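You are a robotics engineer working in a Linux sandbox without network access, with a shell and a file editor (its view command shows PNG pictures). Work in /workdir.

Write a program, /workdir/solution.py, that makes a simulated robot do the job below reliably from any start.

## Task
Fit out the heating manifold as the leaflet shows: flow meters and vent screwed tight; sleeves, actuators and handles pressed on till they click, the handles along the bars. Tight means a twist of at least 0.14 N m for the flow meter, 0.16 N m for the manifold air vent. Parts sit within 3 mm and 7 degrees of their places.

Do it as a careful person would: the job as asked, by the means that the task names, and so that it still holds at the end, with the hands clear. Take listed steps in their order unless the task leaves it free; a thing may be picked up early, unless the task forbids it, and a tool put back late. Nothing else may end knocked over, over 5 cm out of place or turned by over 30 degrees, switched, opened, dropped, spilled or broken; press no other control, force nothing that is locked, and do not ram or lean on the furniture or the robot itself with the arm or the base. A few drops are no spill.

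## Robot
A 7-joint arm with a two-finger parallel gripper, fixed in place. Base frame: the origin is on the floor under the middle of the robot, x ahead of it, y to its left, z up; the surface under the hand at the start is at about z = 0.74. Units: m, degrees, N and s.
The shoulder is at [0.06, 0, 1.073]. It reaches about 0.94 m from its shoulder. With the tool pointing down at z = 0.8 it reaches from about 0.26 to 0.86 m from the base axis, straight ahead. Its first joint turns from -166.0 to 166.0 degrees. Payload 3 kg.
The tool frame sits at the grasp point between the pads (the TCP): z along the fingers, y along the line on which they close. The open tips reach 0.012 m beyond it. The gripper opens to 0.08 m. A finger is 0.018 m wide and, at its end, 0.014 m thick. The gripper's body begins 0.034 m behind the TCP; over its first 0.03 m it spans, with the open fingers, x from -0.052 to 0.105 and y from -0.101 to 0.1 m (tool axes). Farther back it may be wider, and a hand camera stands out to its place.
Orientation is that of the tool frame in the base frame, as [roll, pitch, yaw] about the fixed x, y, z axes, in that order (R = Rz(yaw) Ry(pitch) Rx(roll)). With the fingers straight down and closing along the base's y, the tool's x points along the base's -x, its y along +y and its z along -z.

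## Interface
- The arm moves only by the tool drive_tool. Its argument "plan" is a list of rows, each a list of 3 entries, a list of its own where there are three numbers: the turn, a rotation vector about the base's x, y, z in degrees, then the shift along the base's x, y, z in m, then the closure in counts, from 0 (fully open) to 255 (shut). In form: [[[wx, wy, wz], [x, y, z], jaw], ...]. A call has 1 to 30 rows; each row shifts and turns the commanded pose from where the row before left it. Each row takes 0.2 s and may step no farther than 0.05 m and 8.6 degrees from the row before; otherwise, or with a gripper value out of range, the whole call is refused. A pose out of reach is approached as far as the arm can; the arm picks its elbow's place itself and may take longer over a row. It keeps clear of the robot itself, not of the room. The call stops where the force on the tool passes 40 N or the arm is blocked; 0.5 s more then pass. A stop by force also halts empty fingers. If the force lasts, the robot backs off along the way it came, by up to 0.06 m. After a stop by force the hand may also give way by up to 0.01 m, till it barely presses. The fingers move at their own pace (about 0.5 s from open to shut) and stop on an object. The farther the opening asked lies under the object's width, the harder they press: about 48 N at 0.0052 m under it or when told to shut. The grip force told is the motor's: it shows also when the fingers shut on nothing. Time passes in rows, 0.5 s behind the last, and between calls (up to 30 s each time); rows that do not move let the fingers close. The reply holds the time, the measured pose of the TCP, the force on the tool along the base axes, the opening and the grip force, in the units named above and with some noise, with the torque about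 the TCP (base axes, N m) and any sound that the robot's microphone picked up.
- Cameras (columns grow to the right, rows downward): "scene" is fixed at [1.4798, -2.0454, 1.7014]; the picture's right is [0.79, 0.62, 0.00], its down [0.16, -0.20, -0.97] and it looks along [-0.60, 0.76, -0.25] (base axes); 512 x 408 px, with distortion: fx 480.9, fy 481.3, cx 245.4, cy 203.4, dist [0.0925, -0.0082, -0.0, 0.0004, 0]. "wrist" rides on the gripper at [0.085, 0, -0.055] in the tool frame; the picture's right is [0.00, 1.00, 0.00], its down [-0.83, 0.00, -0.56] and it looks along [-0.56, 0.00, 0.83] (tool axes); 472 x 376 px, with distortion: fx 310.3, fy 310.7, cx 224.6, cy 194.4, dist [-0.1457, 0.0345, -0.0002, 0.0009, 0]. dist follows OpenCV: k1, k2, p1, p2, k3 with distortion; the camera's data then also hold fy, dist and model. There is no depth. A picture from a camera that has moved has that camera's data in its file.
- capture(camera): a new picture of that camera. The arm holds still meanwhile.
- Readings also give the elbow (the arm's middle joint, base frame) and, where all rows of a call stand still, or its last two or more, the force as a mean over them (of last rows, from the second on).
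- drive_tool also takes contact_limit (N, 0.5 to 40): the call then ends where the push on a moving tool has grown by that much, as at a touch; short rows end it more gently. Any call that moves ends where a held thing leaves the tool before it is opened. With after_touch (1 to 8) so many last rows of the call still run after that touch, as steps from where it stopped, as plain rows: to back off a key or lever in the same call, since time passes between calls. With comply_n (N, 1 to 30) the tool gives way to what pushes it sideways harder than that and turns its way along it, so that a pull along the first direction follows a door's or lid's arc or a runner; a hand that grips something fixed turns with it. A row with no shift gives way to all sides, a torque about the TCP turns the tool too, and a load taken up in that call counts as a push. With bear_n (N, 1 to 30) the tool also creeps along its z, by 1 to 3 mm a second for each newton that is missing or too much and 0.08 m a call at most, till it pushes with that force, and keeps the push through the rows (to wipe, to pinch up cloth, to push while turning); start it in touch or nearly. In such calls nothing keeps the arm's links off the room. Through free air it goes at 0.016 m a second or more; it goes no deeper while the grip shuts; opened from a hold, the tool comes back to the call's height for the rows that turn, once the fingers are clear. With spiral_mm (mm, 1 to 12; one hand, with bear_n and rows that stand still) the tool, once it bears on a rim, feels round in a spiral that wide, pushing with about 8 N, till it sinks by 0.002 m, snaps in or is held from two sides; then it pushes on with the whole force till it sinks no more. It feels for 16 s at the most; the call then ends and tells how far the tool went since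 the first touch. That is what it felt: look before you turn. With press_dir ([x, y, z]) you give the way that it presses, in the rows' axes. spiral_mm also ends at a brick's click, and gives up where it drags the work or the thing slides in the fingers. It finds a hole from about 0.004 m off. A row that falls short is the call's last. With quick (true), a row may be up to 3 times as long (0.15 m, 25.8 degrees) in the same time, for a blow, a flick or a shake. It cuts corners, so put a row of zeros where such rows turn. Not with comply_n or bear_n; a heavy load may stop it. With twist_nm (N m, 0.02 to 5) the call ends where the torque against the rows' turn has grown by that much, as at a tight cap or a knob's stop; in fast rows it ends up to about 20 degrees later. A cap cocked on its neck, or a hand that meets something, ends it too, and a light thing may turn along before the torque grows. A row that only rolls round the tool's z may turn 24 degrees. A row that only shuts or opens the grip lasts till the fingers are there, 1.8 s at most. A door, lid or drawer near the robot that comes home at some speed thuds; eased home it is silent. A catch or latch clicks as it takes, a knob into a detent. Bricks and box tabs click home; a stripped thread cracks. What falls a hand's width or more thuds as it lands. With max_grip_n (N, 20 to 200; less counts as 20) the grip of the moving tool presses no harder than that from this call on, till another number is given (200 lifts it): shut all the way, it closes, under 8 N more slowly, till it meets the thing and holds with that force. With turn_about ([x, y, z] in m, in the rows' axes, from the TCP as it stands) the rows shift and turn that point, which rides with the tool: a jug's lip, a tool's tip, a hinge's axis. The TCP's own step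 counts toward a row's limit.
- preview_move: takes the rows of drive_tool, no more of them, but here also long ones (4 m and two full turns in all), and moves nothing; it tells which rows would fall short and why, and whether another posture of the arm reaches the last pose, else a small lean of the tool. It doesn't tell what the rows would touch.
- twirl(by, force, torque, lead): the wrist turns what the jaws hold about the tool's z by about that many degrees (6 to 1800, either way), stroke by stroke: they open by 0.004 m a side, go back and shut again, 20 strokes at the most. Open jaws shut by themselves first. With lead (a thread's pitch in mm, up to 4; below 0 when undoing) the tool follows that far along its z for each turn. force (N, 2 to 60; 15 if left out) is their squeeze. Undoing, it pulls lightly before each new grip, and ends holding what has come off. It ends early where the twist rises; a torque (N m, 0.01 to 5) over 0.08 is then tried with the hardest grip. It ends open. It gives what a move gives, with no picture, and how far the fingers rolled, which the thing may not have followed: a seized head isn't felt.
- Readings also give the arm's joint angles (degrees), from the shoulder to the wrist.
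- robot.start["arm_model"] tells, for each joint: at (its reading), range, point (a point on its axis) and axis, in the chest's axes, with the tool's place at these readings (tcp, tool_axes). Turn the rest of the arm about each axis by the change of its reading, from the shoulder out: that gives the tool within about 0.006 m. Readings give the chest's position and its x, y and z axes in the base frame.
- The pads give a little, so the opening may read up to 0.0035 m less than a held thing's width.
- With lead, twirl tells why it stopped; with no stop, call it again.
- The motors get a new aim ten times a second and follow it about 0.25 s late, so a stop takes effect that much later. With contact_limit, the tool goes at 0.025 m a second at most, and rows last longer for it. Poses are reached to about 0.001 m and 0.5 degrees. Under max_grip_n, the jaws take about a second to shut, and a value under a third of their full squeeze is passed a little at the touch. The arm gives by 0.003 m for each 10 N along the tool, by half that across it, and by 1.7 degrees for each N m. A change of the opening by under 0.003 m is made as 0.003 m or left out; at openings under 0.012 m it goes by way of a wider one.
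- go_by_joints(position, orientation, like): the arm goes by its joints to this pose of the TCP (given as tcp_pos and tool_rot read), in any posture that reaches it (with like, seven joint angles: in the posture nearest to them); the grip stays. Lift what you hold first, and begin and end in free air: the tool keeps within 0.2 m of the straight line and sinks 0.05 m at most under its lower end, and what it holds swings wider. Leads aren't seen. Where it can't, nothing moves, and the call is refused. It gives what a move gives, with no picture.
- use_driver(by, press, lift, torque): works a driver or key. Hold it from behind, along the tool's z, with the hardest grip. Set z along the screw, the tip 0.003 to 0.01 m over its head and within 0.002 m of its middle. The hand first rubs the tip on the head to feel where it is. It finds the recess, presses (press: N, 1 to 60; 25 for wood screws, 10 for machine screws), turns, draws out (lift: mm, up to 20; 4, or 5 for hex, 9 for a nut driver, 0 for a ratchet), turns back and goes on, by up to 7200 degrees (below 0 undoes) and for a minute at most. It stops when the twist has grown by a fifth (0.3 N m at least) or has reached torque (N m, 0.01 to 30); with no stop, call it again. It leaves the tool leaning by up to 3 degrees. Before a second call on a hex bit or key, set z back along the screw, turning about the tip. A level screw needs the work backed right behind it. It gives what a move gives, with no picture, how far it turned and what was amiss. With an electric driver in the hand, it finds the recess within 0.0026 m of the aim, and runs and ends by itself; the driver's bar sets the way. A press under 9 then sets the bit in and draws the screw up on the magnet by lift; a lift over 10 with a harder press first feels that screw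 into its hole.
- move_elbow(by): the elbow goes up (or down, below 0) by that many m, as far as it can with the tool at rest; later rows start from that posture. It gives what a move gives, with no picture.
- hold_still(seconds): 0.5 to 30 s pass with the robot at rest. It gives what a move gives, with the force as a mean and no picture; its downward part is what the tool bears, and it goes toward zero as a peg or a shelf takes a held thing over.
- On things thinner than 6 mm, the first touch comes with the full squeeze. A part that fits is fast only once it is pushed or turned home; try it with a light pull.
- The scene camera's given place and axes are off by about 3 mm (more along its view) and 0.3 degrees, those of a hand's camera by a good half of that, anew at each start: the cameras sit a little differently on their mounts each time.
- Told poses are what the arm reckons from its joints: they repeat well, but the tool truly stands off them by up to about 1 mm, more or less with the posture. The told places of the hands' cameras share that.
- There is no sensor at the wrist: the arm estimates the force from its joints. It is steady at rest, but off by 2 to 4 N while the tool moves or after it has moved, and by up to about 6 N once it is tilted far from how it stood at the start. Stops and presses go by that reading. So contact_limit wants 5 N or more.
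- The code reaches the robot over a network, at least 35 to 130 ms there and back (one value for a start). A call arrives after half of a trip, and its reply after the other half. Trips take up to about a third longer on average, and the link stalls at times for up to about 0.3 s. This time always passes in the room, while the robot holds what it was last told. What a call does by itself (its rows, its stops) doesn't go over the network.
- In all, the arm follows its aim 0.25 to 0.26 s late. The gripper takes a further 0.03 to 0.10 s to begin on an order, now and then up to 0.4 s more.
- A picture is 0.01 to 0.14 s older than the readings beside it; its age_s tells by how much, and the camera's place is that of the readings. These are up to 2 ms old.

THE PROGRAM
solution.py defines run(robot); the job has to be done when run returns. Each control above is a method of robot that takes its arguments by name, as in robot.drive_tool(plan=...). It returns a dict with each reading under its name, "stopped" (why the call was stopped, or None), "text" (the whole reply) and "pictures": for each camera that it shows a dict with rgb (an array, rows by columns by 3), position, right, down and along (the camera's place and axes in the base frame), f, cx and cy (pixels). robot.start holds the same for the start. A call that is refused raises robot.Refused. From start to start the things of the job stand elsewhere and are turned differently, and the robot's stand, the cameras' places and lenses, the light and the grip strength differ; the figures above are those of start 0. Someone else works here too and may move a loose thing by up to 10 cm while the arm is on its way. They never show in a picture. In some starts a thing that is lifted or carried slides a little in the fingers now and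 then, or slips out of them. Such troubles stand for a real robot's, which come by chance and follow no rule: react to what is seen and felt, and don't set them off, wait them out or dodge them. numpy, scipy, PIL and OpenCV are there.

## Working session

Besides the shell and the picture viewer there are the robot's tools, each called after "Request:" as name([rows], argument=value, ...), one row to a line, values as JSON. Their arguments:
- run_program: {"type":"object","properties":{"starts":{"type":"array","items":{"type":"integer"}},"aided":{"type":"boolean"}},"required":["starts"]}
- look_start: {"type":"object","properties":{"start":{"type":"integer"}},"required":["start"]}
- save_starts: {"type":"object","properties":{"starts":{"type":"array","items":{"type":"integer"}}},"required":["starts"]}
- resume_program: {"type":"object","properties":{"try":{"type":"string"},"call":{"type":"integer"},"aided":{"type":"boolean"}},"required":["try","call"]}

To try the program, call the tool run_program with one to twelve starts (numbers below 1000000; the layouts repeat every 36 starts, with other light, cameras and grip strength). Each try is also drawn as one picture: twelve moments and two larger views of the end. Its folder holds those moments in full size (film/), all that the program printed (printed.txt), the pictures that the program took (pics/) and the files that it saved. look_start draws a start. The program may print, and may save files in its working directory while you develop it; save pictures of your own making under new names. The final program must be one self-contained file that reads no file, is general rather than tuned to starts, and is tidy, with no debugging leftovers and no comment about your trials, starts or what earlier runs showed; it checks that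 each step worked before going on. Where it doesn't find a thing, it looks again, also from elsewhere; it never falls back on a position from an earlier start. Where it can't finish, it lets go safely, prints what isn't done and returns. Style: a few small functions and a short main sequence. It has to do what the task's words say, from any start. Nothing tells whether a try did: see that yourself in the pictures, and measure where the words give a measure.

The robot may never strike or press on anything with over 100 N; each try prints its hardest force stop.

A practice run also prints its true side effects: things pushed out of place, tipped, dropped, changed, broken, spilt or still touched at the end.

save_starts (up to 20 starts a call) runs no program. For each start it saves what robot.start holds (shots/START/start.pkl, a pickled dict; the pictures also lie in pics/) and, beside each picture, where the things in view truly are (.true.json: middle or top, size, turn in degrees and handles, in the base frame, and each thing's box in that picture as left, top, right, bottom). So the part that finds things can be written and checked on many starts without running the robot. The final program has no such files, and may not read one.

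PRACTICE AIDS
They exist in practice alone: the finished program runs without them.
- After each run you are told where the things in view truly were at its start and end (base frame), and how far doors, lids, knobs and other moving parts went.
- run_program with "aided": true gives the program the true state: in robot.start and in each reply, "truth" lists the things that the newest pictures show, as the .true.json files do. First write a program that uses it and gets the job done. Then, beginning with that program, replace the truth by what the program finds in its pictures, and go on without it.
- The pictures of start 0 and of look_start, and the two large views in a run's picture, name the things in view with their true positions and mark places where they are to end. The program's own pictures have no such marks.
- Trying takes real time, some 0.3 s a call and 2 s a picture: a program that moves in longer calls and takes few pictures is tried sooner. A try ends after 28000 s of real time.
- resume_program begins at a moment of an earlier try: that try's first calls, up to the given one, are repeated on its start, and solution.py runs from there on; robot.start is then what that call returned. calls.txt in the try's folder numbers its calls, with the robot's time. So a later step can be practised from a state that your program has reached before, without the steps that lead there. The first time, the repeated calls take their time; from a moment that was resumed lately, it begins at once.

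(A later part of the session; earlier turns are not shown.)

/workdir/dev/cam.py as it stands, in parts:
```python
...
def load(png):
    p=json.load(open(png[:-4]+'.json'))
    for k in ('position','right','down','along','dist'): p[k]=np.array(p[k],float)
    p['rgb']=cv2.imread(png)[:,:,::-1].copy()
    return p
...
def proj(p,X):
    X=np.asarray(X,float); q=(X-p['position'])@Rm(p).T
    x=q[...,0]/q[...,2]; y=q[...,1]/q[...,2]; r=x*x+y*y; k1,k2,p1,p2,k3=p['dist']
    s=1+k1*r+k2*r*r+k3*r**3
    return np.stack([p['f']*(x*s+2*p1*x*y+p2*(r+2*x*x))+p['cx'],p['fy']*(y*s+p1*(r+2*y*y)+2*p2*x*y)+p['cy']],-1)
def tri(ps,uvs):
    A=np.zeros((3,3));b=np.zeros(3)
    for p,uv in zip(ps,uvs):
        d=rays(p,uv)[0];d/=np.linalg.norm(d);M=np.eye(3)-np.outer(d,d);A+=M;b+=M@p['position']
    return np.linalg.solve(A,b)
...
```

View /tmp/a.png

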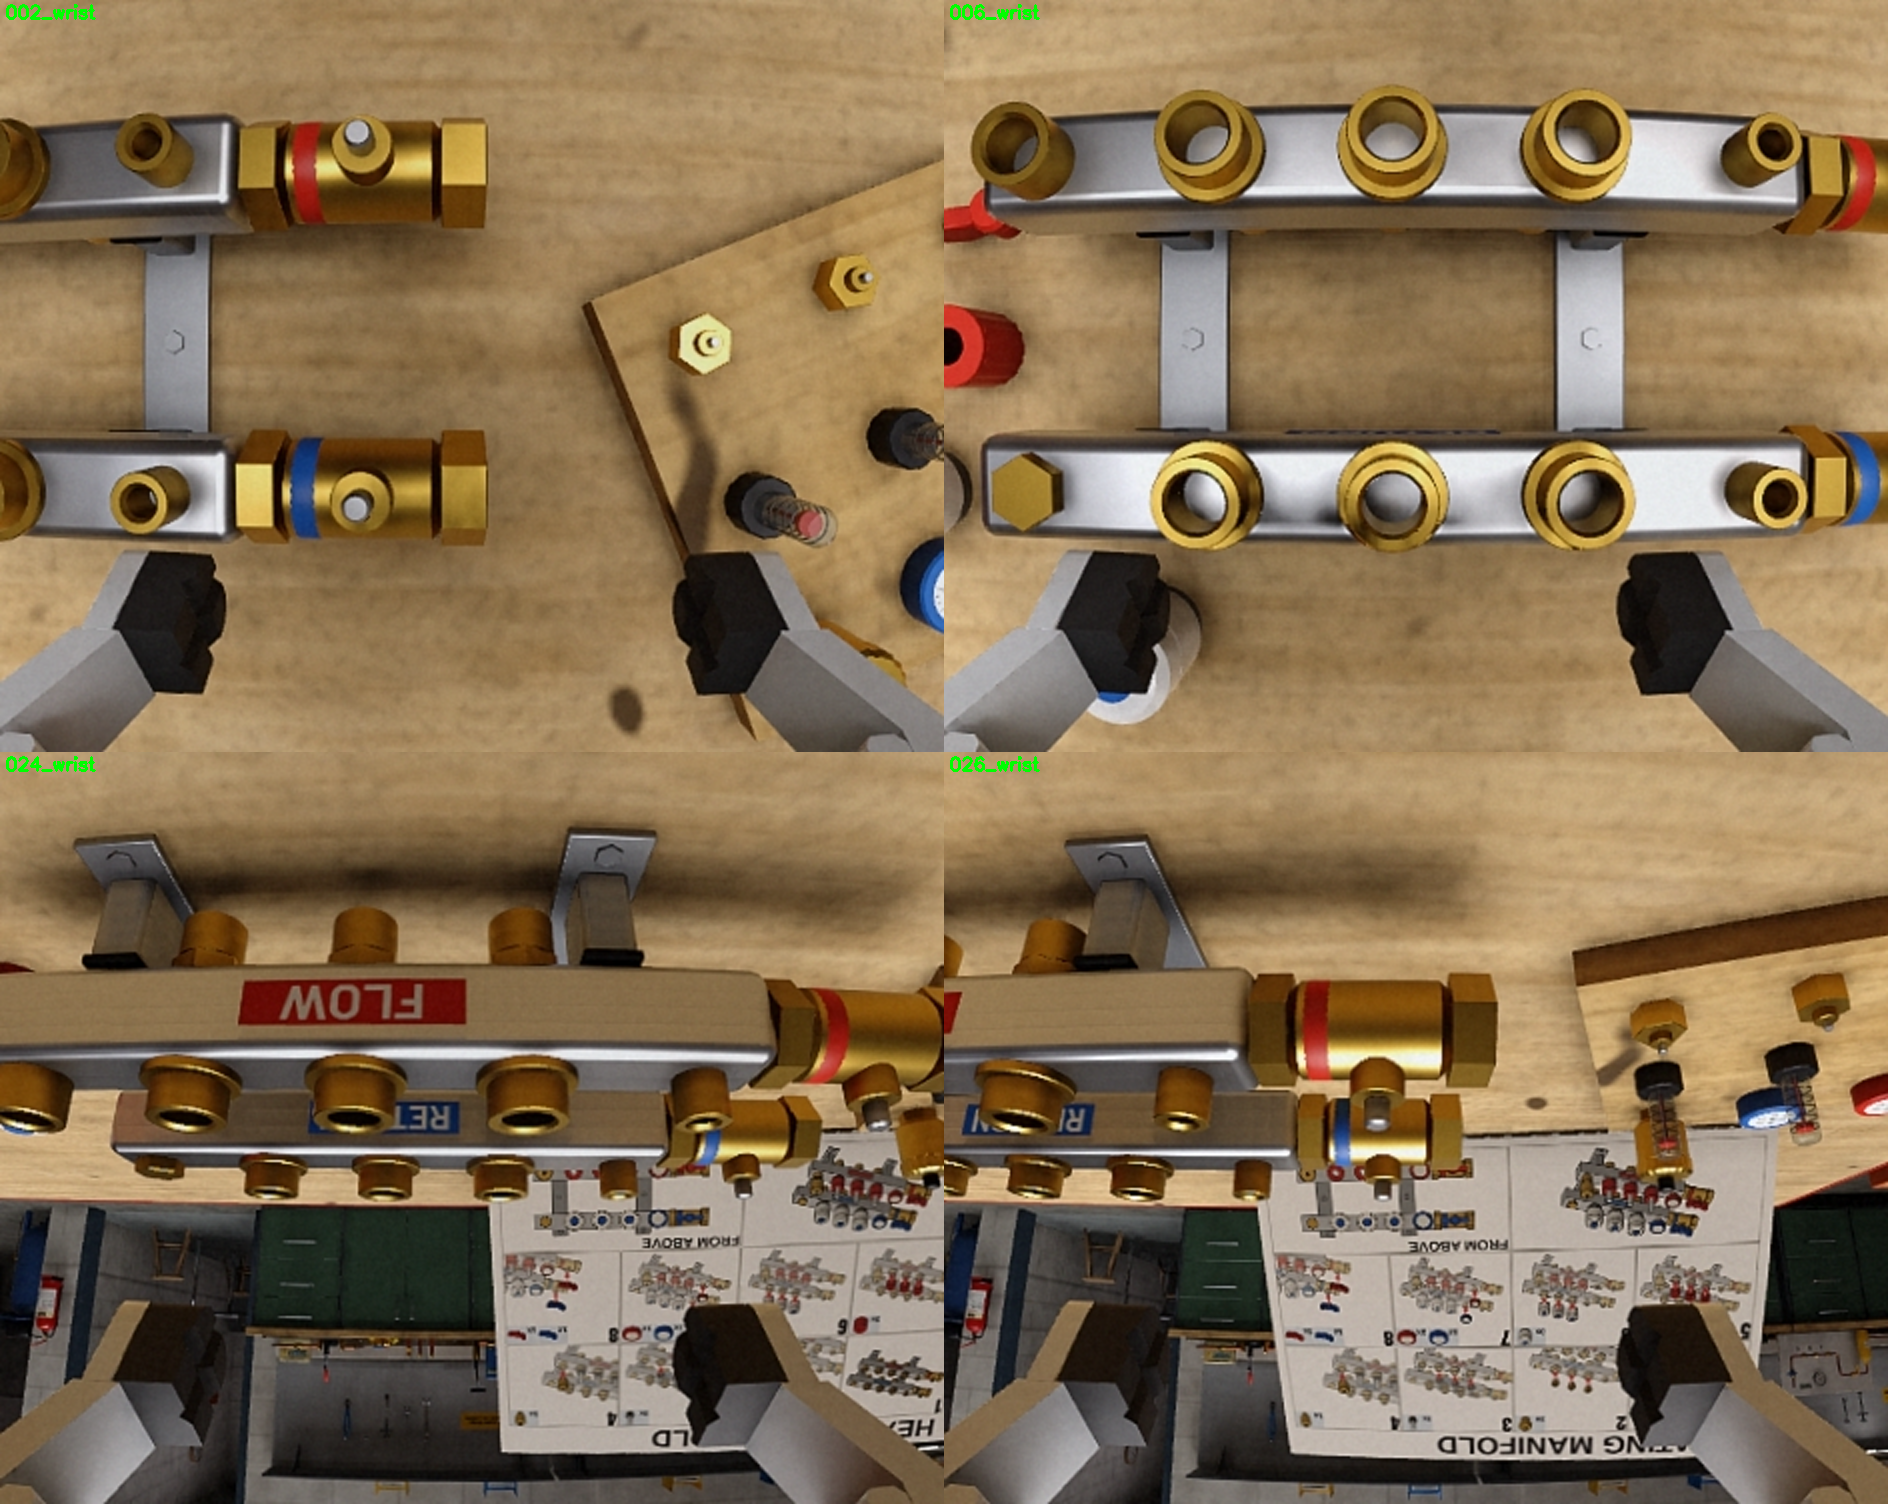

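View /tmp/b.png

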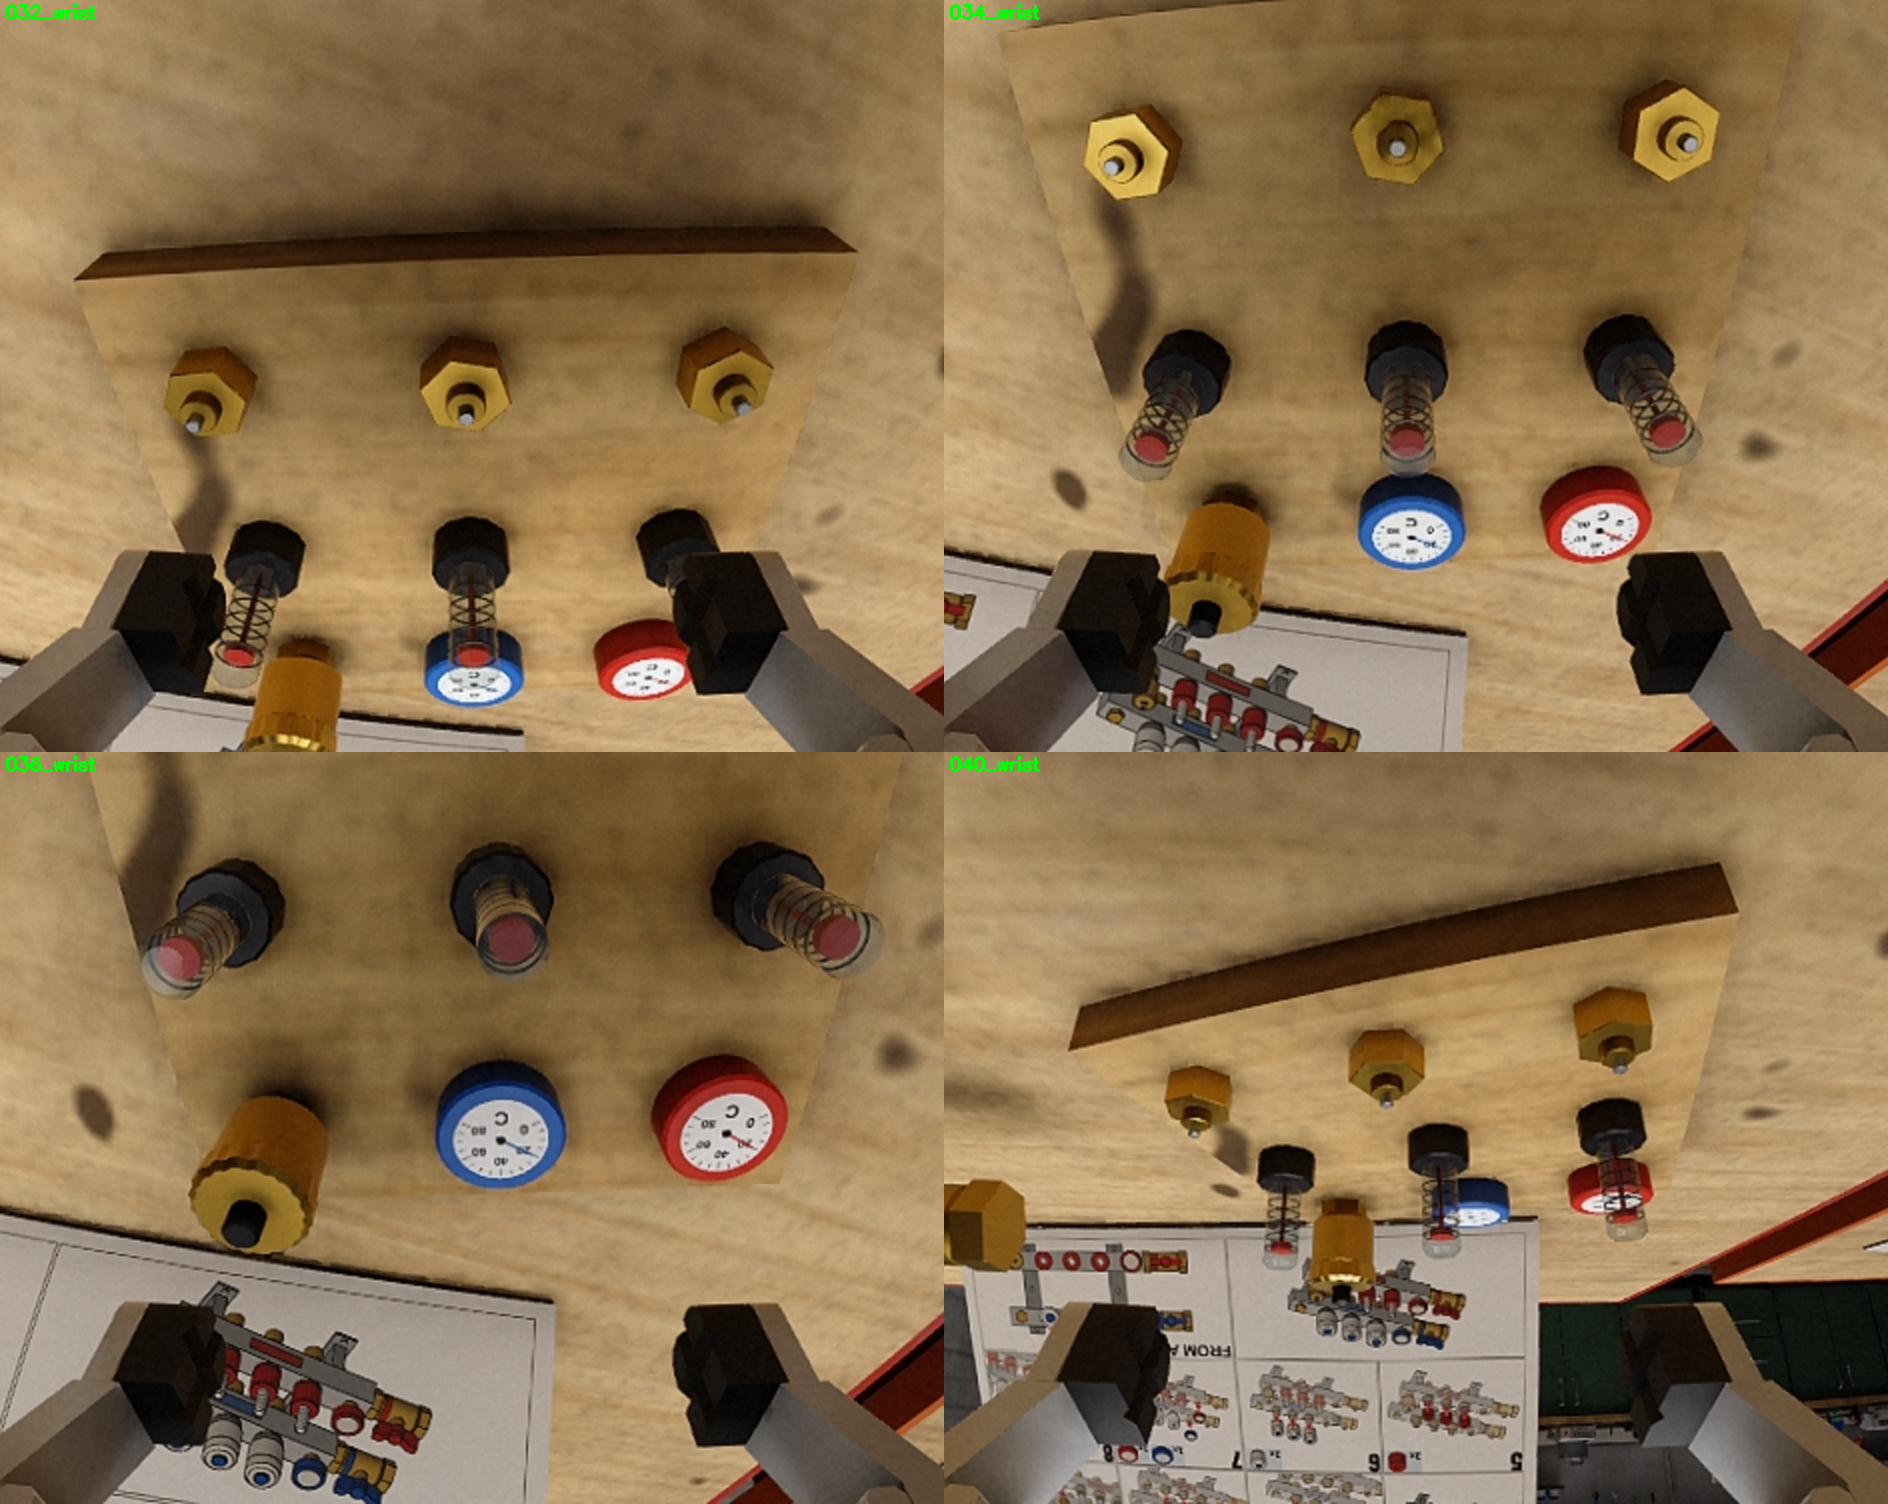

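View /tmp/c.png

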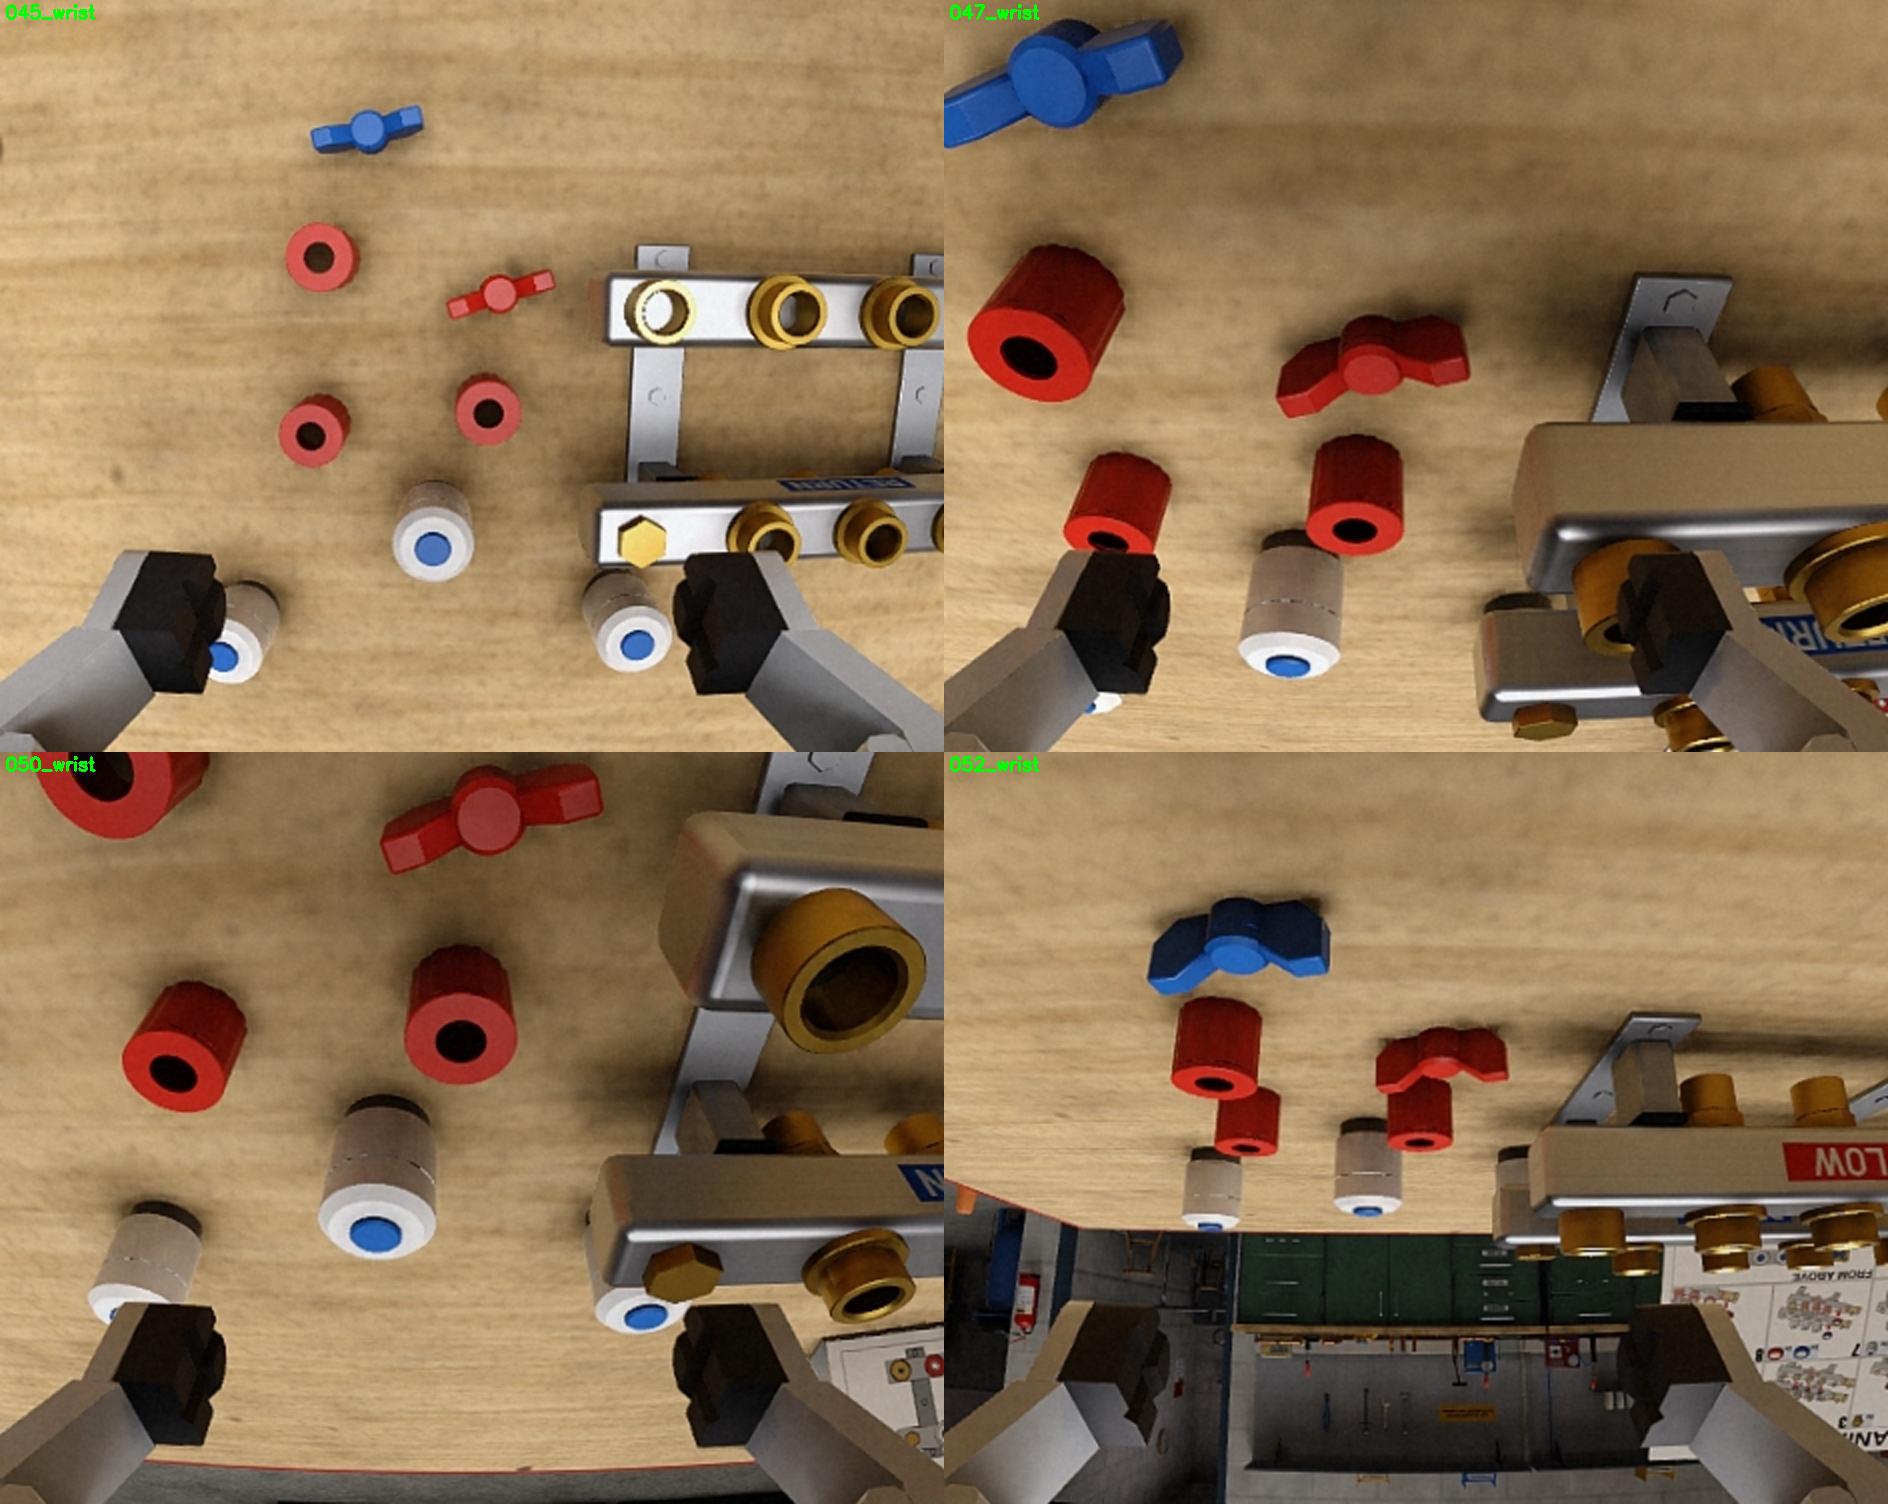

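```bash
cd /workdir; cat >> dev/cam.py <<'E'
def ortho(p,c,half,z,res=0.0004,yaw=0):
    """top view; image right = u axis (yaw), image up = v axis"""
    hx,hy=(half,half) if np.isscalar(half) else half
    u=np.arange(-hx,hx,res); v=np.arange(hy,-hy,-res); U,V=np.meshgrid(u,v)
    a=np.radians(yaw); X=np.stack([c[0]+U*np.cos(a)-V*np.sin(a),c[1]+U*np.sin(a)+V*np.cos(a),U*0+z],-1)
    uv=proj(p,X).astype(np.float32)
    return cv2.remap(p['rgb'],uv[...,0],uv[...,1],cv2.INTER_CUBIC)
def side(p,c,half,zr,res=0.0002):
    """view on the vertical plane through c that faces the camera"""
    d=np.array(c[:2])-p['position'][:2]; d/=np.linalg.norm(d); e=np.array([d[1],-d[0]])
    u=np.arange(-half,half,res); z=np.arange(zr[1],zr[0],-res); U,Z=np.meshgrid(u,z)
    X=np.stack([c[0]+U*e[0],c[1]+U*e[1],Z],-1); uv=proj(p,X).astype(np.float32)
    return cv2.remap(p['rgb'],uv[...,0],uv[...,1],cv2.INTER_CUBIC)
E
cat > /tmp/t.py <<'E'
import sys,glob;sys.path.insert(0,'dev')
from cam import *
P={int(f.split('/')[-1][:3]):load(f) for f in glob.glob('runs/004_start15/pics/*wrist.png')}
def h(x,y,ox=0,oy=0): return [(x-ox)/2-0.25,(y-oy)/2-0.25]
print('fport mid',tri([P[6],P[24]],[h(1393,132,944),h(352,1118,0,752)]))
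print('fport R',tri([P[6],P[24]],[h(1587,133,944),h(528,1120,0,752)]))
print('fport L',tri([P[6],P[24]],[h(1202,134,944),h(188,1117,0,752)]))
print('rport mid',tri([P[6],P[24]],[h(1393,503,944),h(385,1192,0,752)]))
print('pocket',tri([P[6],P[24]],[h(1772,140,944),h(703,1122,0,752)]))
print('stem',tri([P[2],P[26]],[h(358,132),h(1376,1127,944,752)]))
print('stem r',tri([P[2],P[26]],[h(358,510),h(1383,1197,944,752)]))
ims=[ortho(P[i],[0.655,-0.06],(0.2,0.09),0.836,0.00025,90) for i in (2,6,11)]
cv2.imwrite('/tmp/a.png',np.vstack(ims)[:,:,::-1])
E
python3 /tmp/t.py
```

```text
fport mid [ 0.58350644 -0.13046087  0.83015995]
fport R [ 0.58329177 -0.07548201  0.83071939]
fport L [ 0.5828147  -0.18419712  0.83006603]
rport mid [ 0.68633758 -0.13038473  0.82992494]
pocket [ 0.58270628 -0.01923681  0.83112967]
stem [0.5834365  0.04459015 0.83244397]
stem r [0.68771257 0.04477287 0.83107551]
```

```bash
cd /workdir; cat > dev/meas.py <<'E'
import sys,glob;sys.path.insert(0,'dev')
from cam import *
from scipy.optimize import minimize
from scipy.ndimage import map_coordinates as mc, gaussian_filter as gf
def prep(p,s=0.7):
    im=np.sqrt(p['rgb'].astype(np.float32)/255)
    p['gx']=np.stack([gf(im[...,c],s,order=(0,1)) for c in range(3)],-1)
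    p['gy']=np.stack([gf(im[...,c],s,order=(1,0)) for c in range(3)],-1)
T=np.linspace(0,2*np.pi,90,endpoint=False)
def cscore(p,x,y,z,r):
    X=np.c_[x+r*np.cos(T),y+r*np.sin(T),T*0+z]; uv=proj(p,X)
    t=np.roll(uv,-1,0)-np.roll(uv,1,0); n=np.c_[t[:,1],-t[:,0]]; n/=np.linalg.norm(n,axis=1)[:,None]
    u=uv.astype(np.float32)[None]
    g=cv2.remap(p['gx'],u[...,0],u[...,1],cv2.INTER_CUBIC)[0]*n[:,:1]+cv2.remap(p['gy'],u[...,0],u[...,1],cv2.INTER_CUBIC)[0]*n[:,1:]
    return np.sqrt(np.linalg.norm(g,axis=1)).mean()
def fitc(ps,x,y,z,rs):
    f=lambda v:-sum(cscore(p,*(v[:3]/1000),r/1000) for p in ps for r in v[3:])
    v=np.r_[x,y,z,rs]*1000
    for it in range(3):
        r=minimize(f,v,method='Nelder-Mead',options=dict(initial_simplex=np.vstack([v,v+np.eye(len(v))*0.6]),xatol=0.01,fatol=1e-5)); v=r.x
    return np.round(v,2),round(-r.fun/len(ps)/len(rs),3)
E
cat > /tmp/t.py <<'E'
from meas import *
P={int(f.split('/')[-1][:3]):load(f) for f in glob.glob('runs/004_start15/pics/*wrist.png')}
for p in P.values(): prep(p)
def vis(X,ids):
    o=[]
    for i in ids:
        u,v=proj(P[i],X)
        if 25<u<450 and 20<v<255: o.append(P[i])
    return o
ids=[2,4,6,9,11,13,15,17,20,24,26]
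for nm,x,y,z,rs in [('f1',.5833,-.0755,.830,[.009,.012]),('f2',.5833,-.1305,.830,[.009,.012]),('f3',.5833,-.185,.830,[.009,.012]),('vent',.5833,-.240,.830,[.009,.012]),
  ('r1',.687,-.0755,.830,[.009,.012]),('r2',.687,-.1305,.830,[.009,.012]),('r3',.687,-.185,.830,[.009,.012]),
  ('pf',.5833,-.0195,.831,[.0045,.0075]),('pr',.687,-.0195,.831,[.0045,.0075]),('sf',.5833,.0446,.832,[.0033]),('sr',.6875,.0446,.832,[.0033]),('sfb',.5833,.0446,.823,[.0075]),('srb',.6875,.0446,.823,[.0075])]:
    ps=vis([x,y,z],ids); print(nm,len(ps),*fitc(ps,x,y,z,rs))
ims=[side(P[24],[.5833,-.1305],0.02,(0.78,0.85),0.0001),side(P[24],[.5833,-.0195],0.02,(0.78,0.85),0.0001),side(P[26],[.5833,.0446],0.02,(0.78,0.85),0.0001),side(P[52],[.5833,-.24],0.02,(0.78,0.85),0.0001)]
im=np.hstack(ims)[:,:,::-1].copy()
for z in range(780,851,10): cv2.line(im,(0,(850-z)*10),(2000,(850-z)*10),(0,255,0),1); cv2.putText(im,str(z),(0,(850-z)*10-2),0,0.5,(0,255,0))
cv2.imwrite('/tmp/a.png',im)
E
PYTHONPATH=dev python3 /tmp/t.py
```

```text
Traceback (most recent call last):
  File "/tmp/t.py", line 1, in <module>
    from meas import *
  File "/workdir/dev/meas.py", line 2, in <module>
    from cam import *
  File "/workdir/dev/cam.py", line 1, in <module>
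    import numpy as np, cv2, json, pickle
ModuleNotFoundError: No module named 'cv2'
```

View /tmp/a.png

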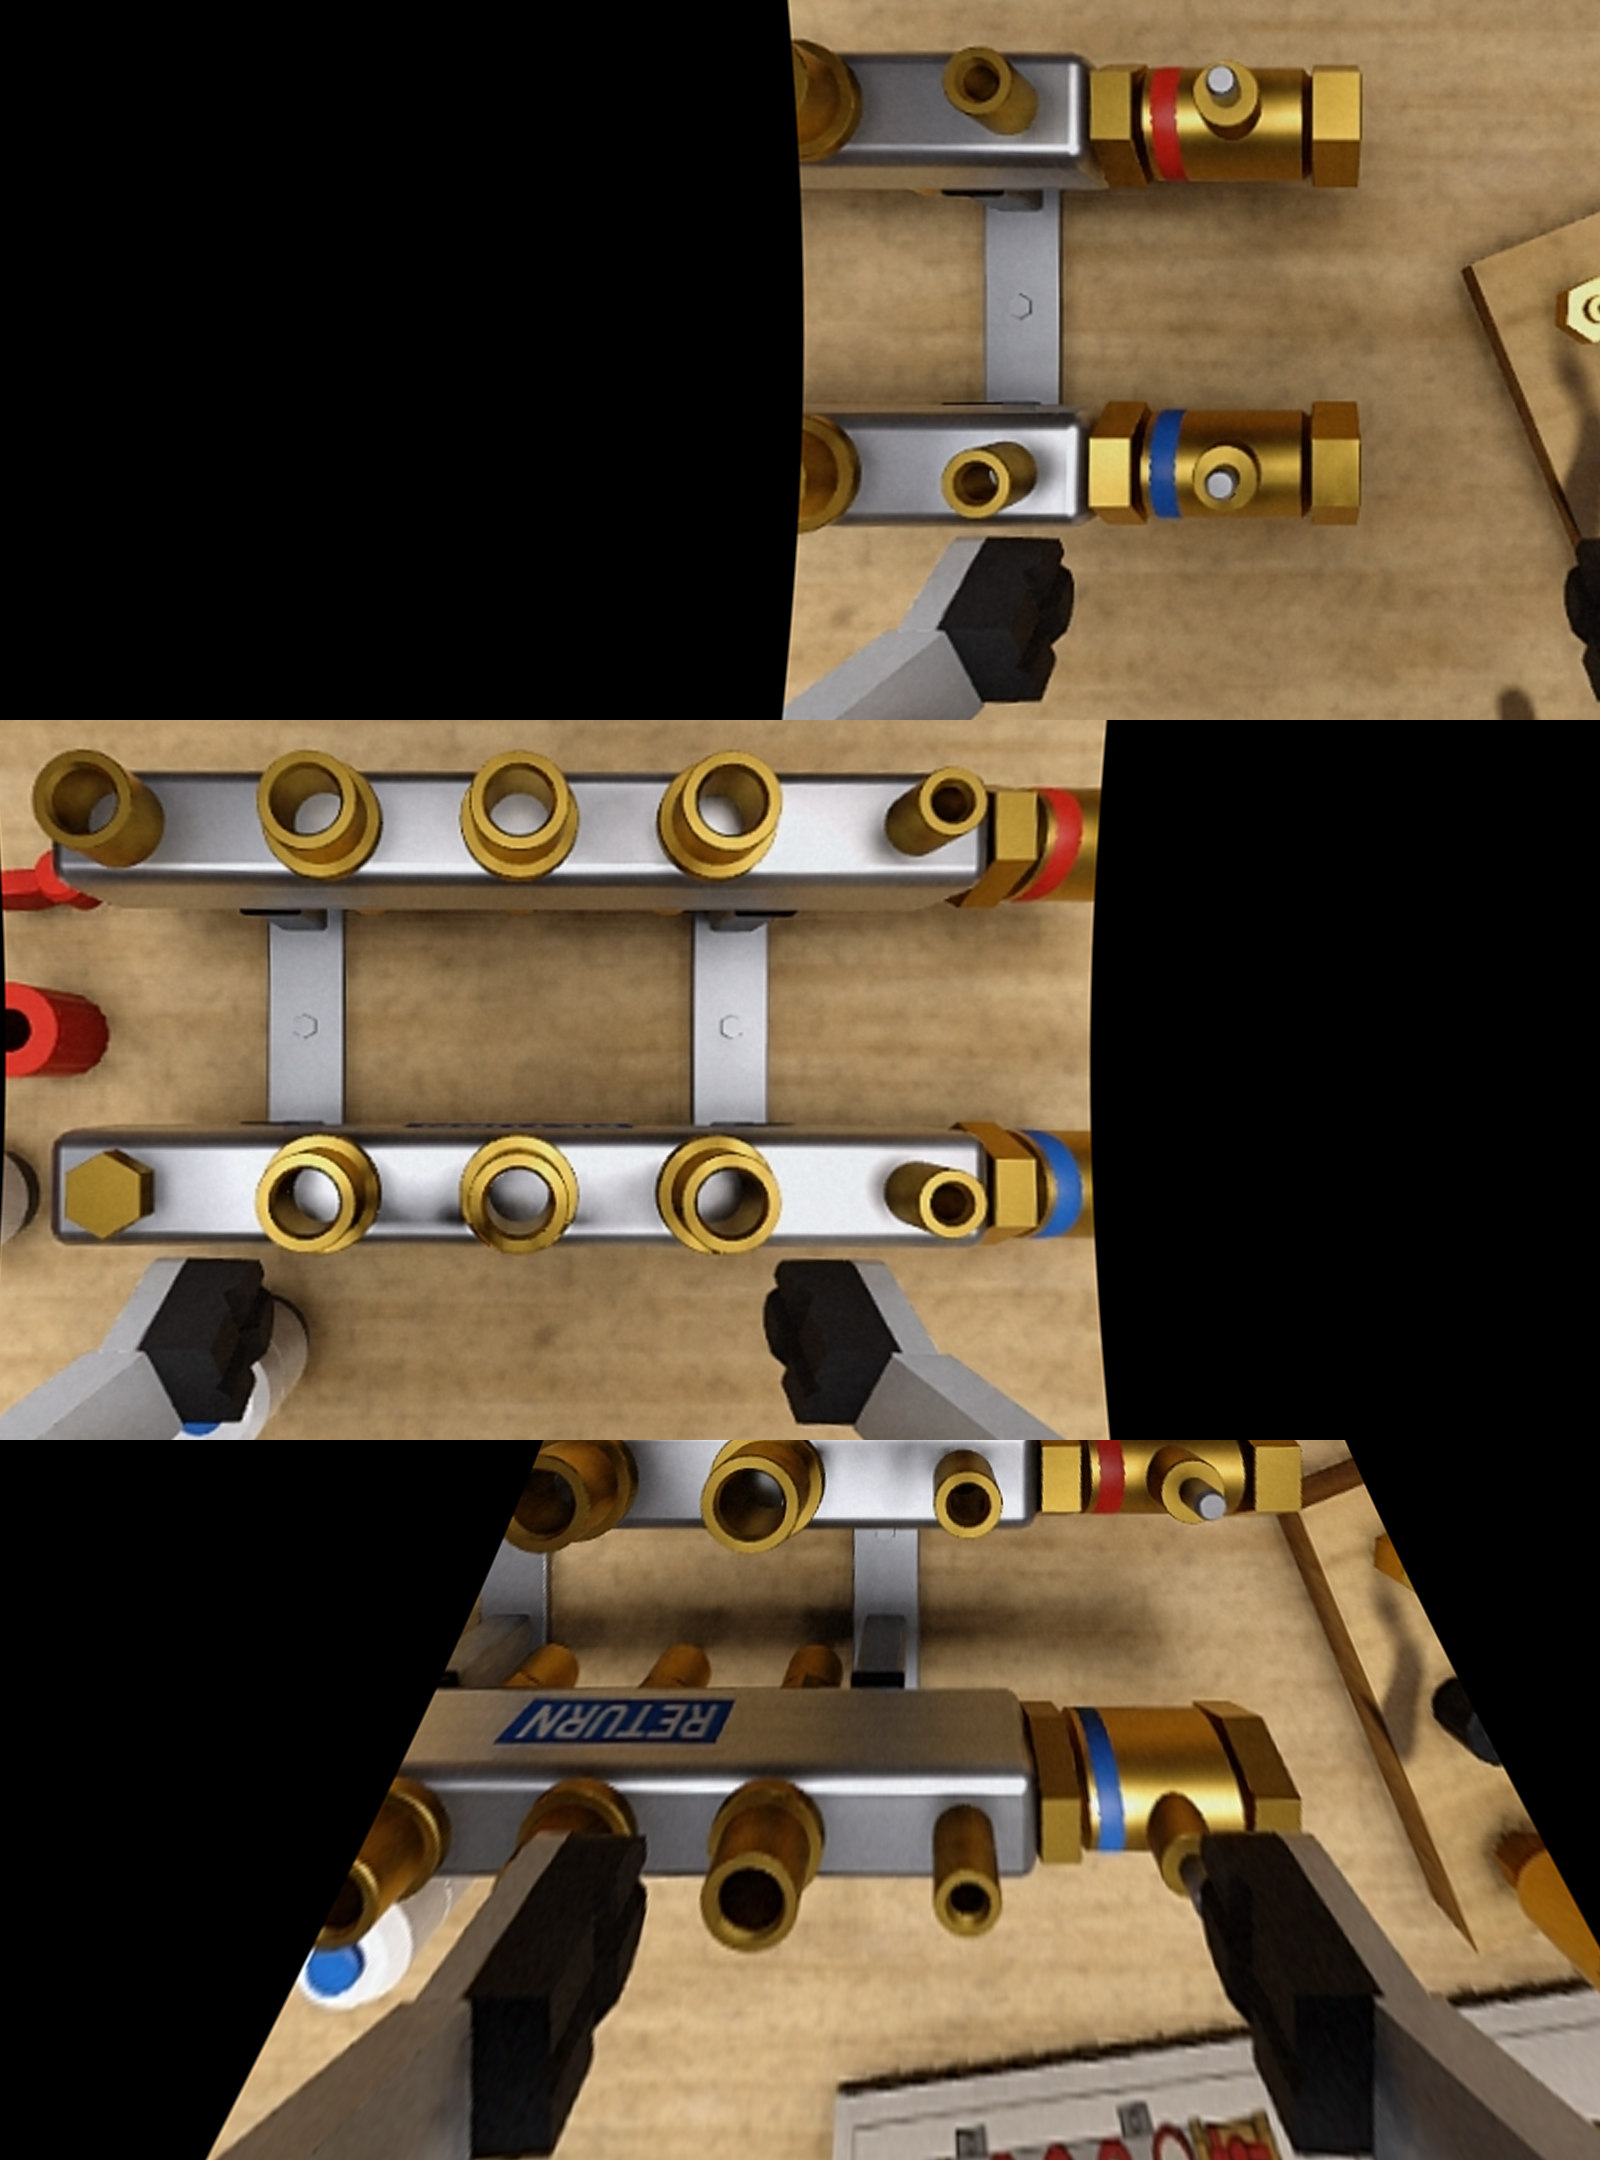

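```bash
cd /workdir; echo $PYTHONPATH; cp /tmp/t.py dev/t.py; python3 dev/t.py
```

```text
f1 6 [582.87 -75.25 830.53   8.46  12.54] 0.395
f2 4 [ 582.91 -130.33  830.6     8.42   12.44] 0.388
f3 3 [ 582.51 -185.4   830.53    8.39   12.69] 0.39
vent 1 [ 583.74 -240.47  831.1    10.15   10.15] 0.301
r1 6 [686.87 -76.03 831.39   9.42  12.69] 0.441
r2 6 [ 687.27 -130.79  830.52    8.99   12.91] 0.403
r3 3 [ 687.01 -185.81  830.64    9.18   12.8 ] 0.439
pf 7 [583.99 -19.54 830.96   4.65   7.11] 0.355
pr 8 [686.98 -18.75 831.05   5.87   8.62] 0.422
sf 6 [583.14  44.55 832.49   3.17] 0.416
sr 6 [687.07  44.35 831.37   3.18] 0.442
sfb 6 [583.3   44.41 822.88   8.69] 0.379
srb 6 [687.07  44.12 822.69   8.71] 0.423
```

View /tmp/a.png

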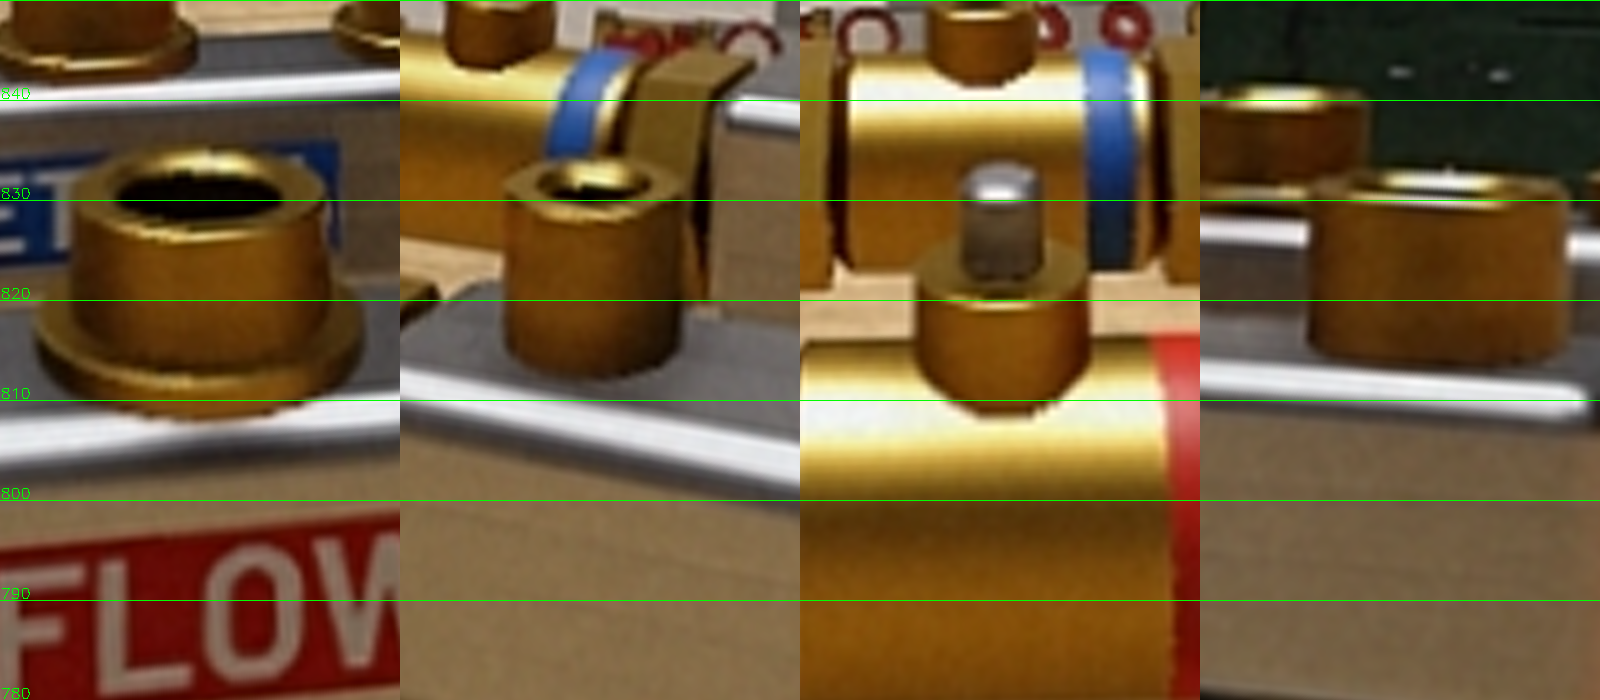

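```bash
cd /workdir; cat > dev/t.py <<'E'
from meas import *
P={int(f.split('/')[-1][:3]):load(f) for f in glob.glob('runs/004_start15/pics/*wrist.png')}
for p in P.values(): prep(p)
def vis(X,ids):
    o=[]
    for i in ids:
        u,v=proj(P[i],X)
        if 25<u<450 and 20<v<275: o.append(P[i])
    return o
ids=[30,32,34,36,40]
for nm,x,y,z,rs in [('pin',.612,.230,.779,[.002]),('boss',.612,.230,.773,[.005]),('fmcol',.675,.256,.77,[.0125]),('fmred',.675,.256,.80,[.005]),
 ('thb',.738,.282,.772,[.015,.018]),('thr',.712,.345,.772,[.015,.018]),('vent',.763,.219,.802,[.016]),('ventcap',.763,.219,.811,[.004])]:
    ps=vis([x,y,z],ids); print(nm,len(ps),*fitc(ps,x,y,z,rs))
ids=[45,47,50,52]
for nm,x,y,z,rs in [('sl',.638,-.310,.77,[.007,.016]),('sl',.56,-.394,.77,[.007,.016]),('act',.702,-.339,.795,[.008]),('act',.702,-.339,.793,[.016]),('act',.702,-.339,.788,[.0205]),('hub',.579,-.304,.756,[.009]),('hub',.495,-.371,.756,[.009])]:
    ps=vis([x,y,z],ids); print(nm,len(ps),*fitc(ps,x,y,z,rs))
L=[(40,.612,.230),(40,.70,.193),(40,.763,.219),(40,.712,.345),(52,.56,-.394),(52,.702,-.339),(52,.495,-.371)]
ims=[side(P[i],[x,y],0.03 if k==6 else 0.024,(0.735,0.815),0.0002) for k,(i,x,y) in enumerate(L)]
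im=np.hstack(ims)[:,:,::-1].copy()
for z in range(740,815,10): cv2.line(im,(0,(815-z)*5),(2000,(815-z)*5),(0,255,0),1); cv2.putText(im,str(z),(0,(815-z)*5-2),0,0.5,(0,255,0))
cv2.imwrite('/tmp/a.png',im)
ims=[ortho(P[i],c,0.035,z,0.00015,yaw) for i,c,z,yaw in [(45,[.495,-.371],.762,-78),(47,[.579,-.304],.762,-73),(50,[.579,-.304],.762,-73),(34,[.612,.23],.768,-51)]]
cv2.imwrite('/tmp/b.png',np.hstack(ims)[:,:,::-1])
E
python3 dev/t.py
```

```text
pin 4 [611.74 230.1  778.87   1.47] 0.379
boss 4 [612.57 230.32 773.79   5.01] 0.345
fmcol 4 [675.51 255.82 770.21  12.08] 0.367
fmred 4 [674.66 255.85 800.57   4.88] 0.313
thb 3 [739.38 281.61 770.37  14.21  18.5 ] 0.414
thr 4 [712.8  344.29 771.39  14.17  18.32] 0.402
vent 2 [764.23 218.42 801.14  14.85] 0.406
ventcap 1 [762.61 218.58 810.46   4.88] 0.456
sl 4 [ 638.6  -310.54  769.06    7.43   16.57] 0.491
sl 3 [ 559.41 -393.7   769.3     7.48   16.57] 0.471
act 2 [ 702.38 -339.08  791.88    9.35] 0.489
act 3 [ 701.34 -338.93  792.03   16.52] 0.266
act 3 [ 701.87 -339.05  787.24   20.5 ] 0.349
hub 4 [ 580.05 -303.87  754.71    8.5 ] 0.337
hub 3 [ 495.52 -370.4   755.56    7.97] 0.317
```

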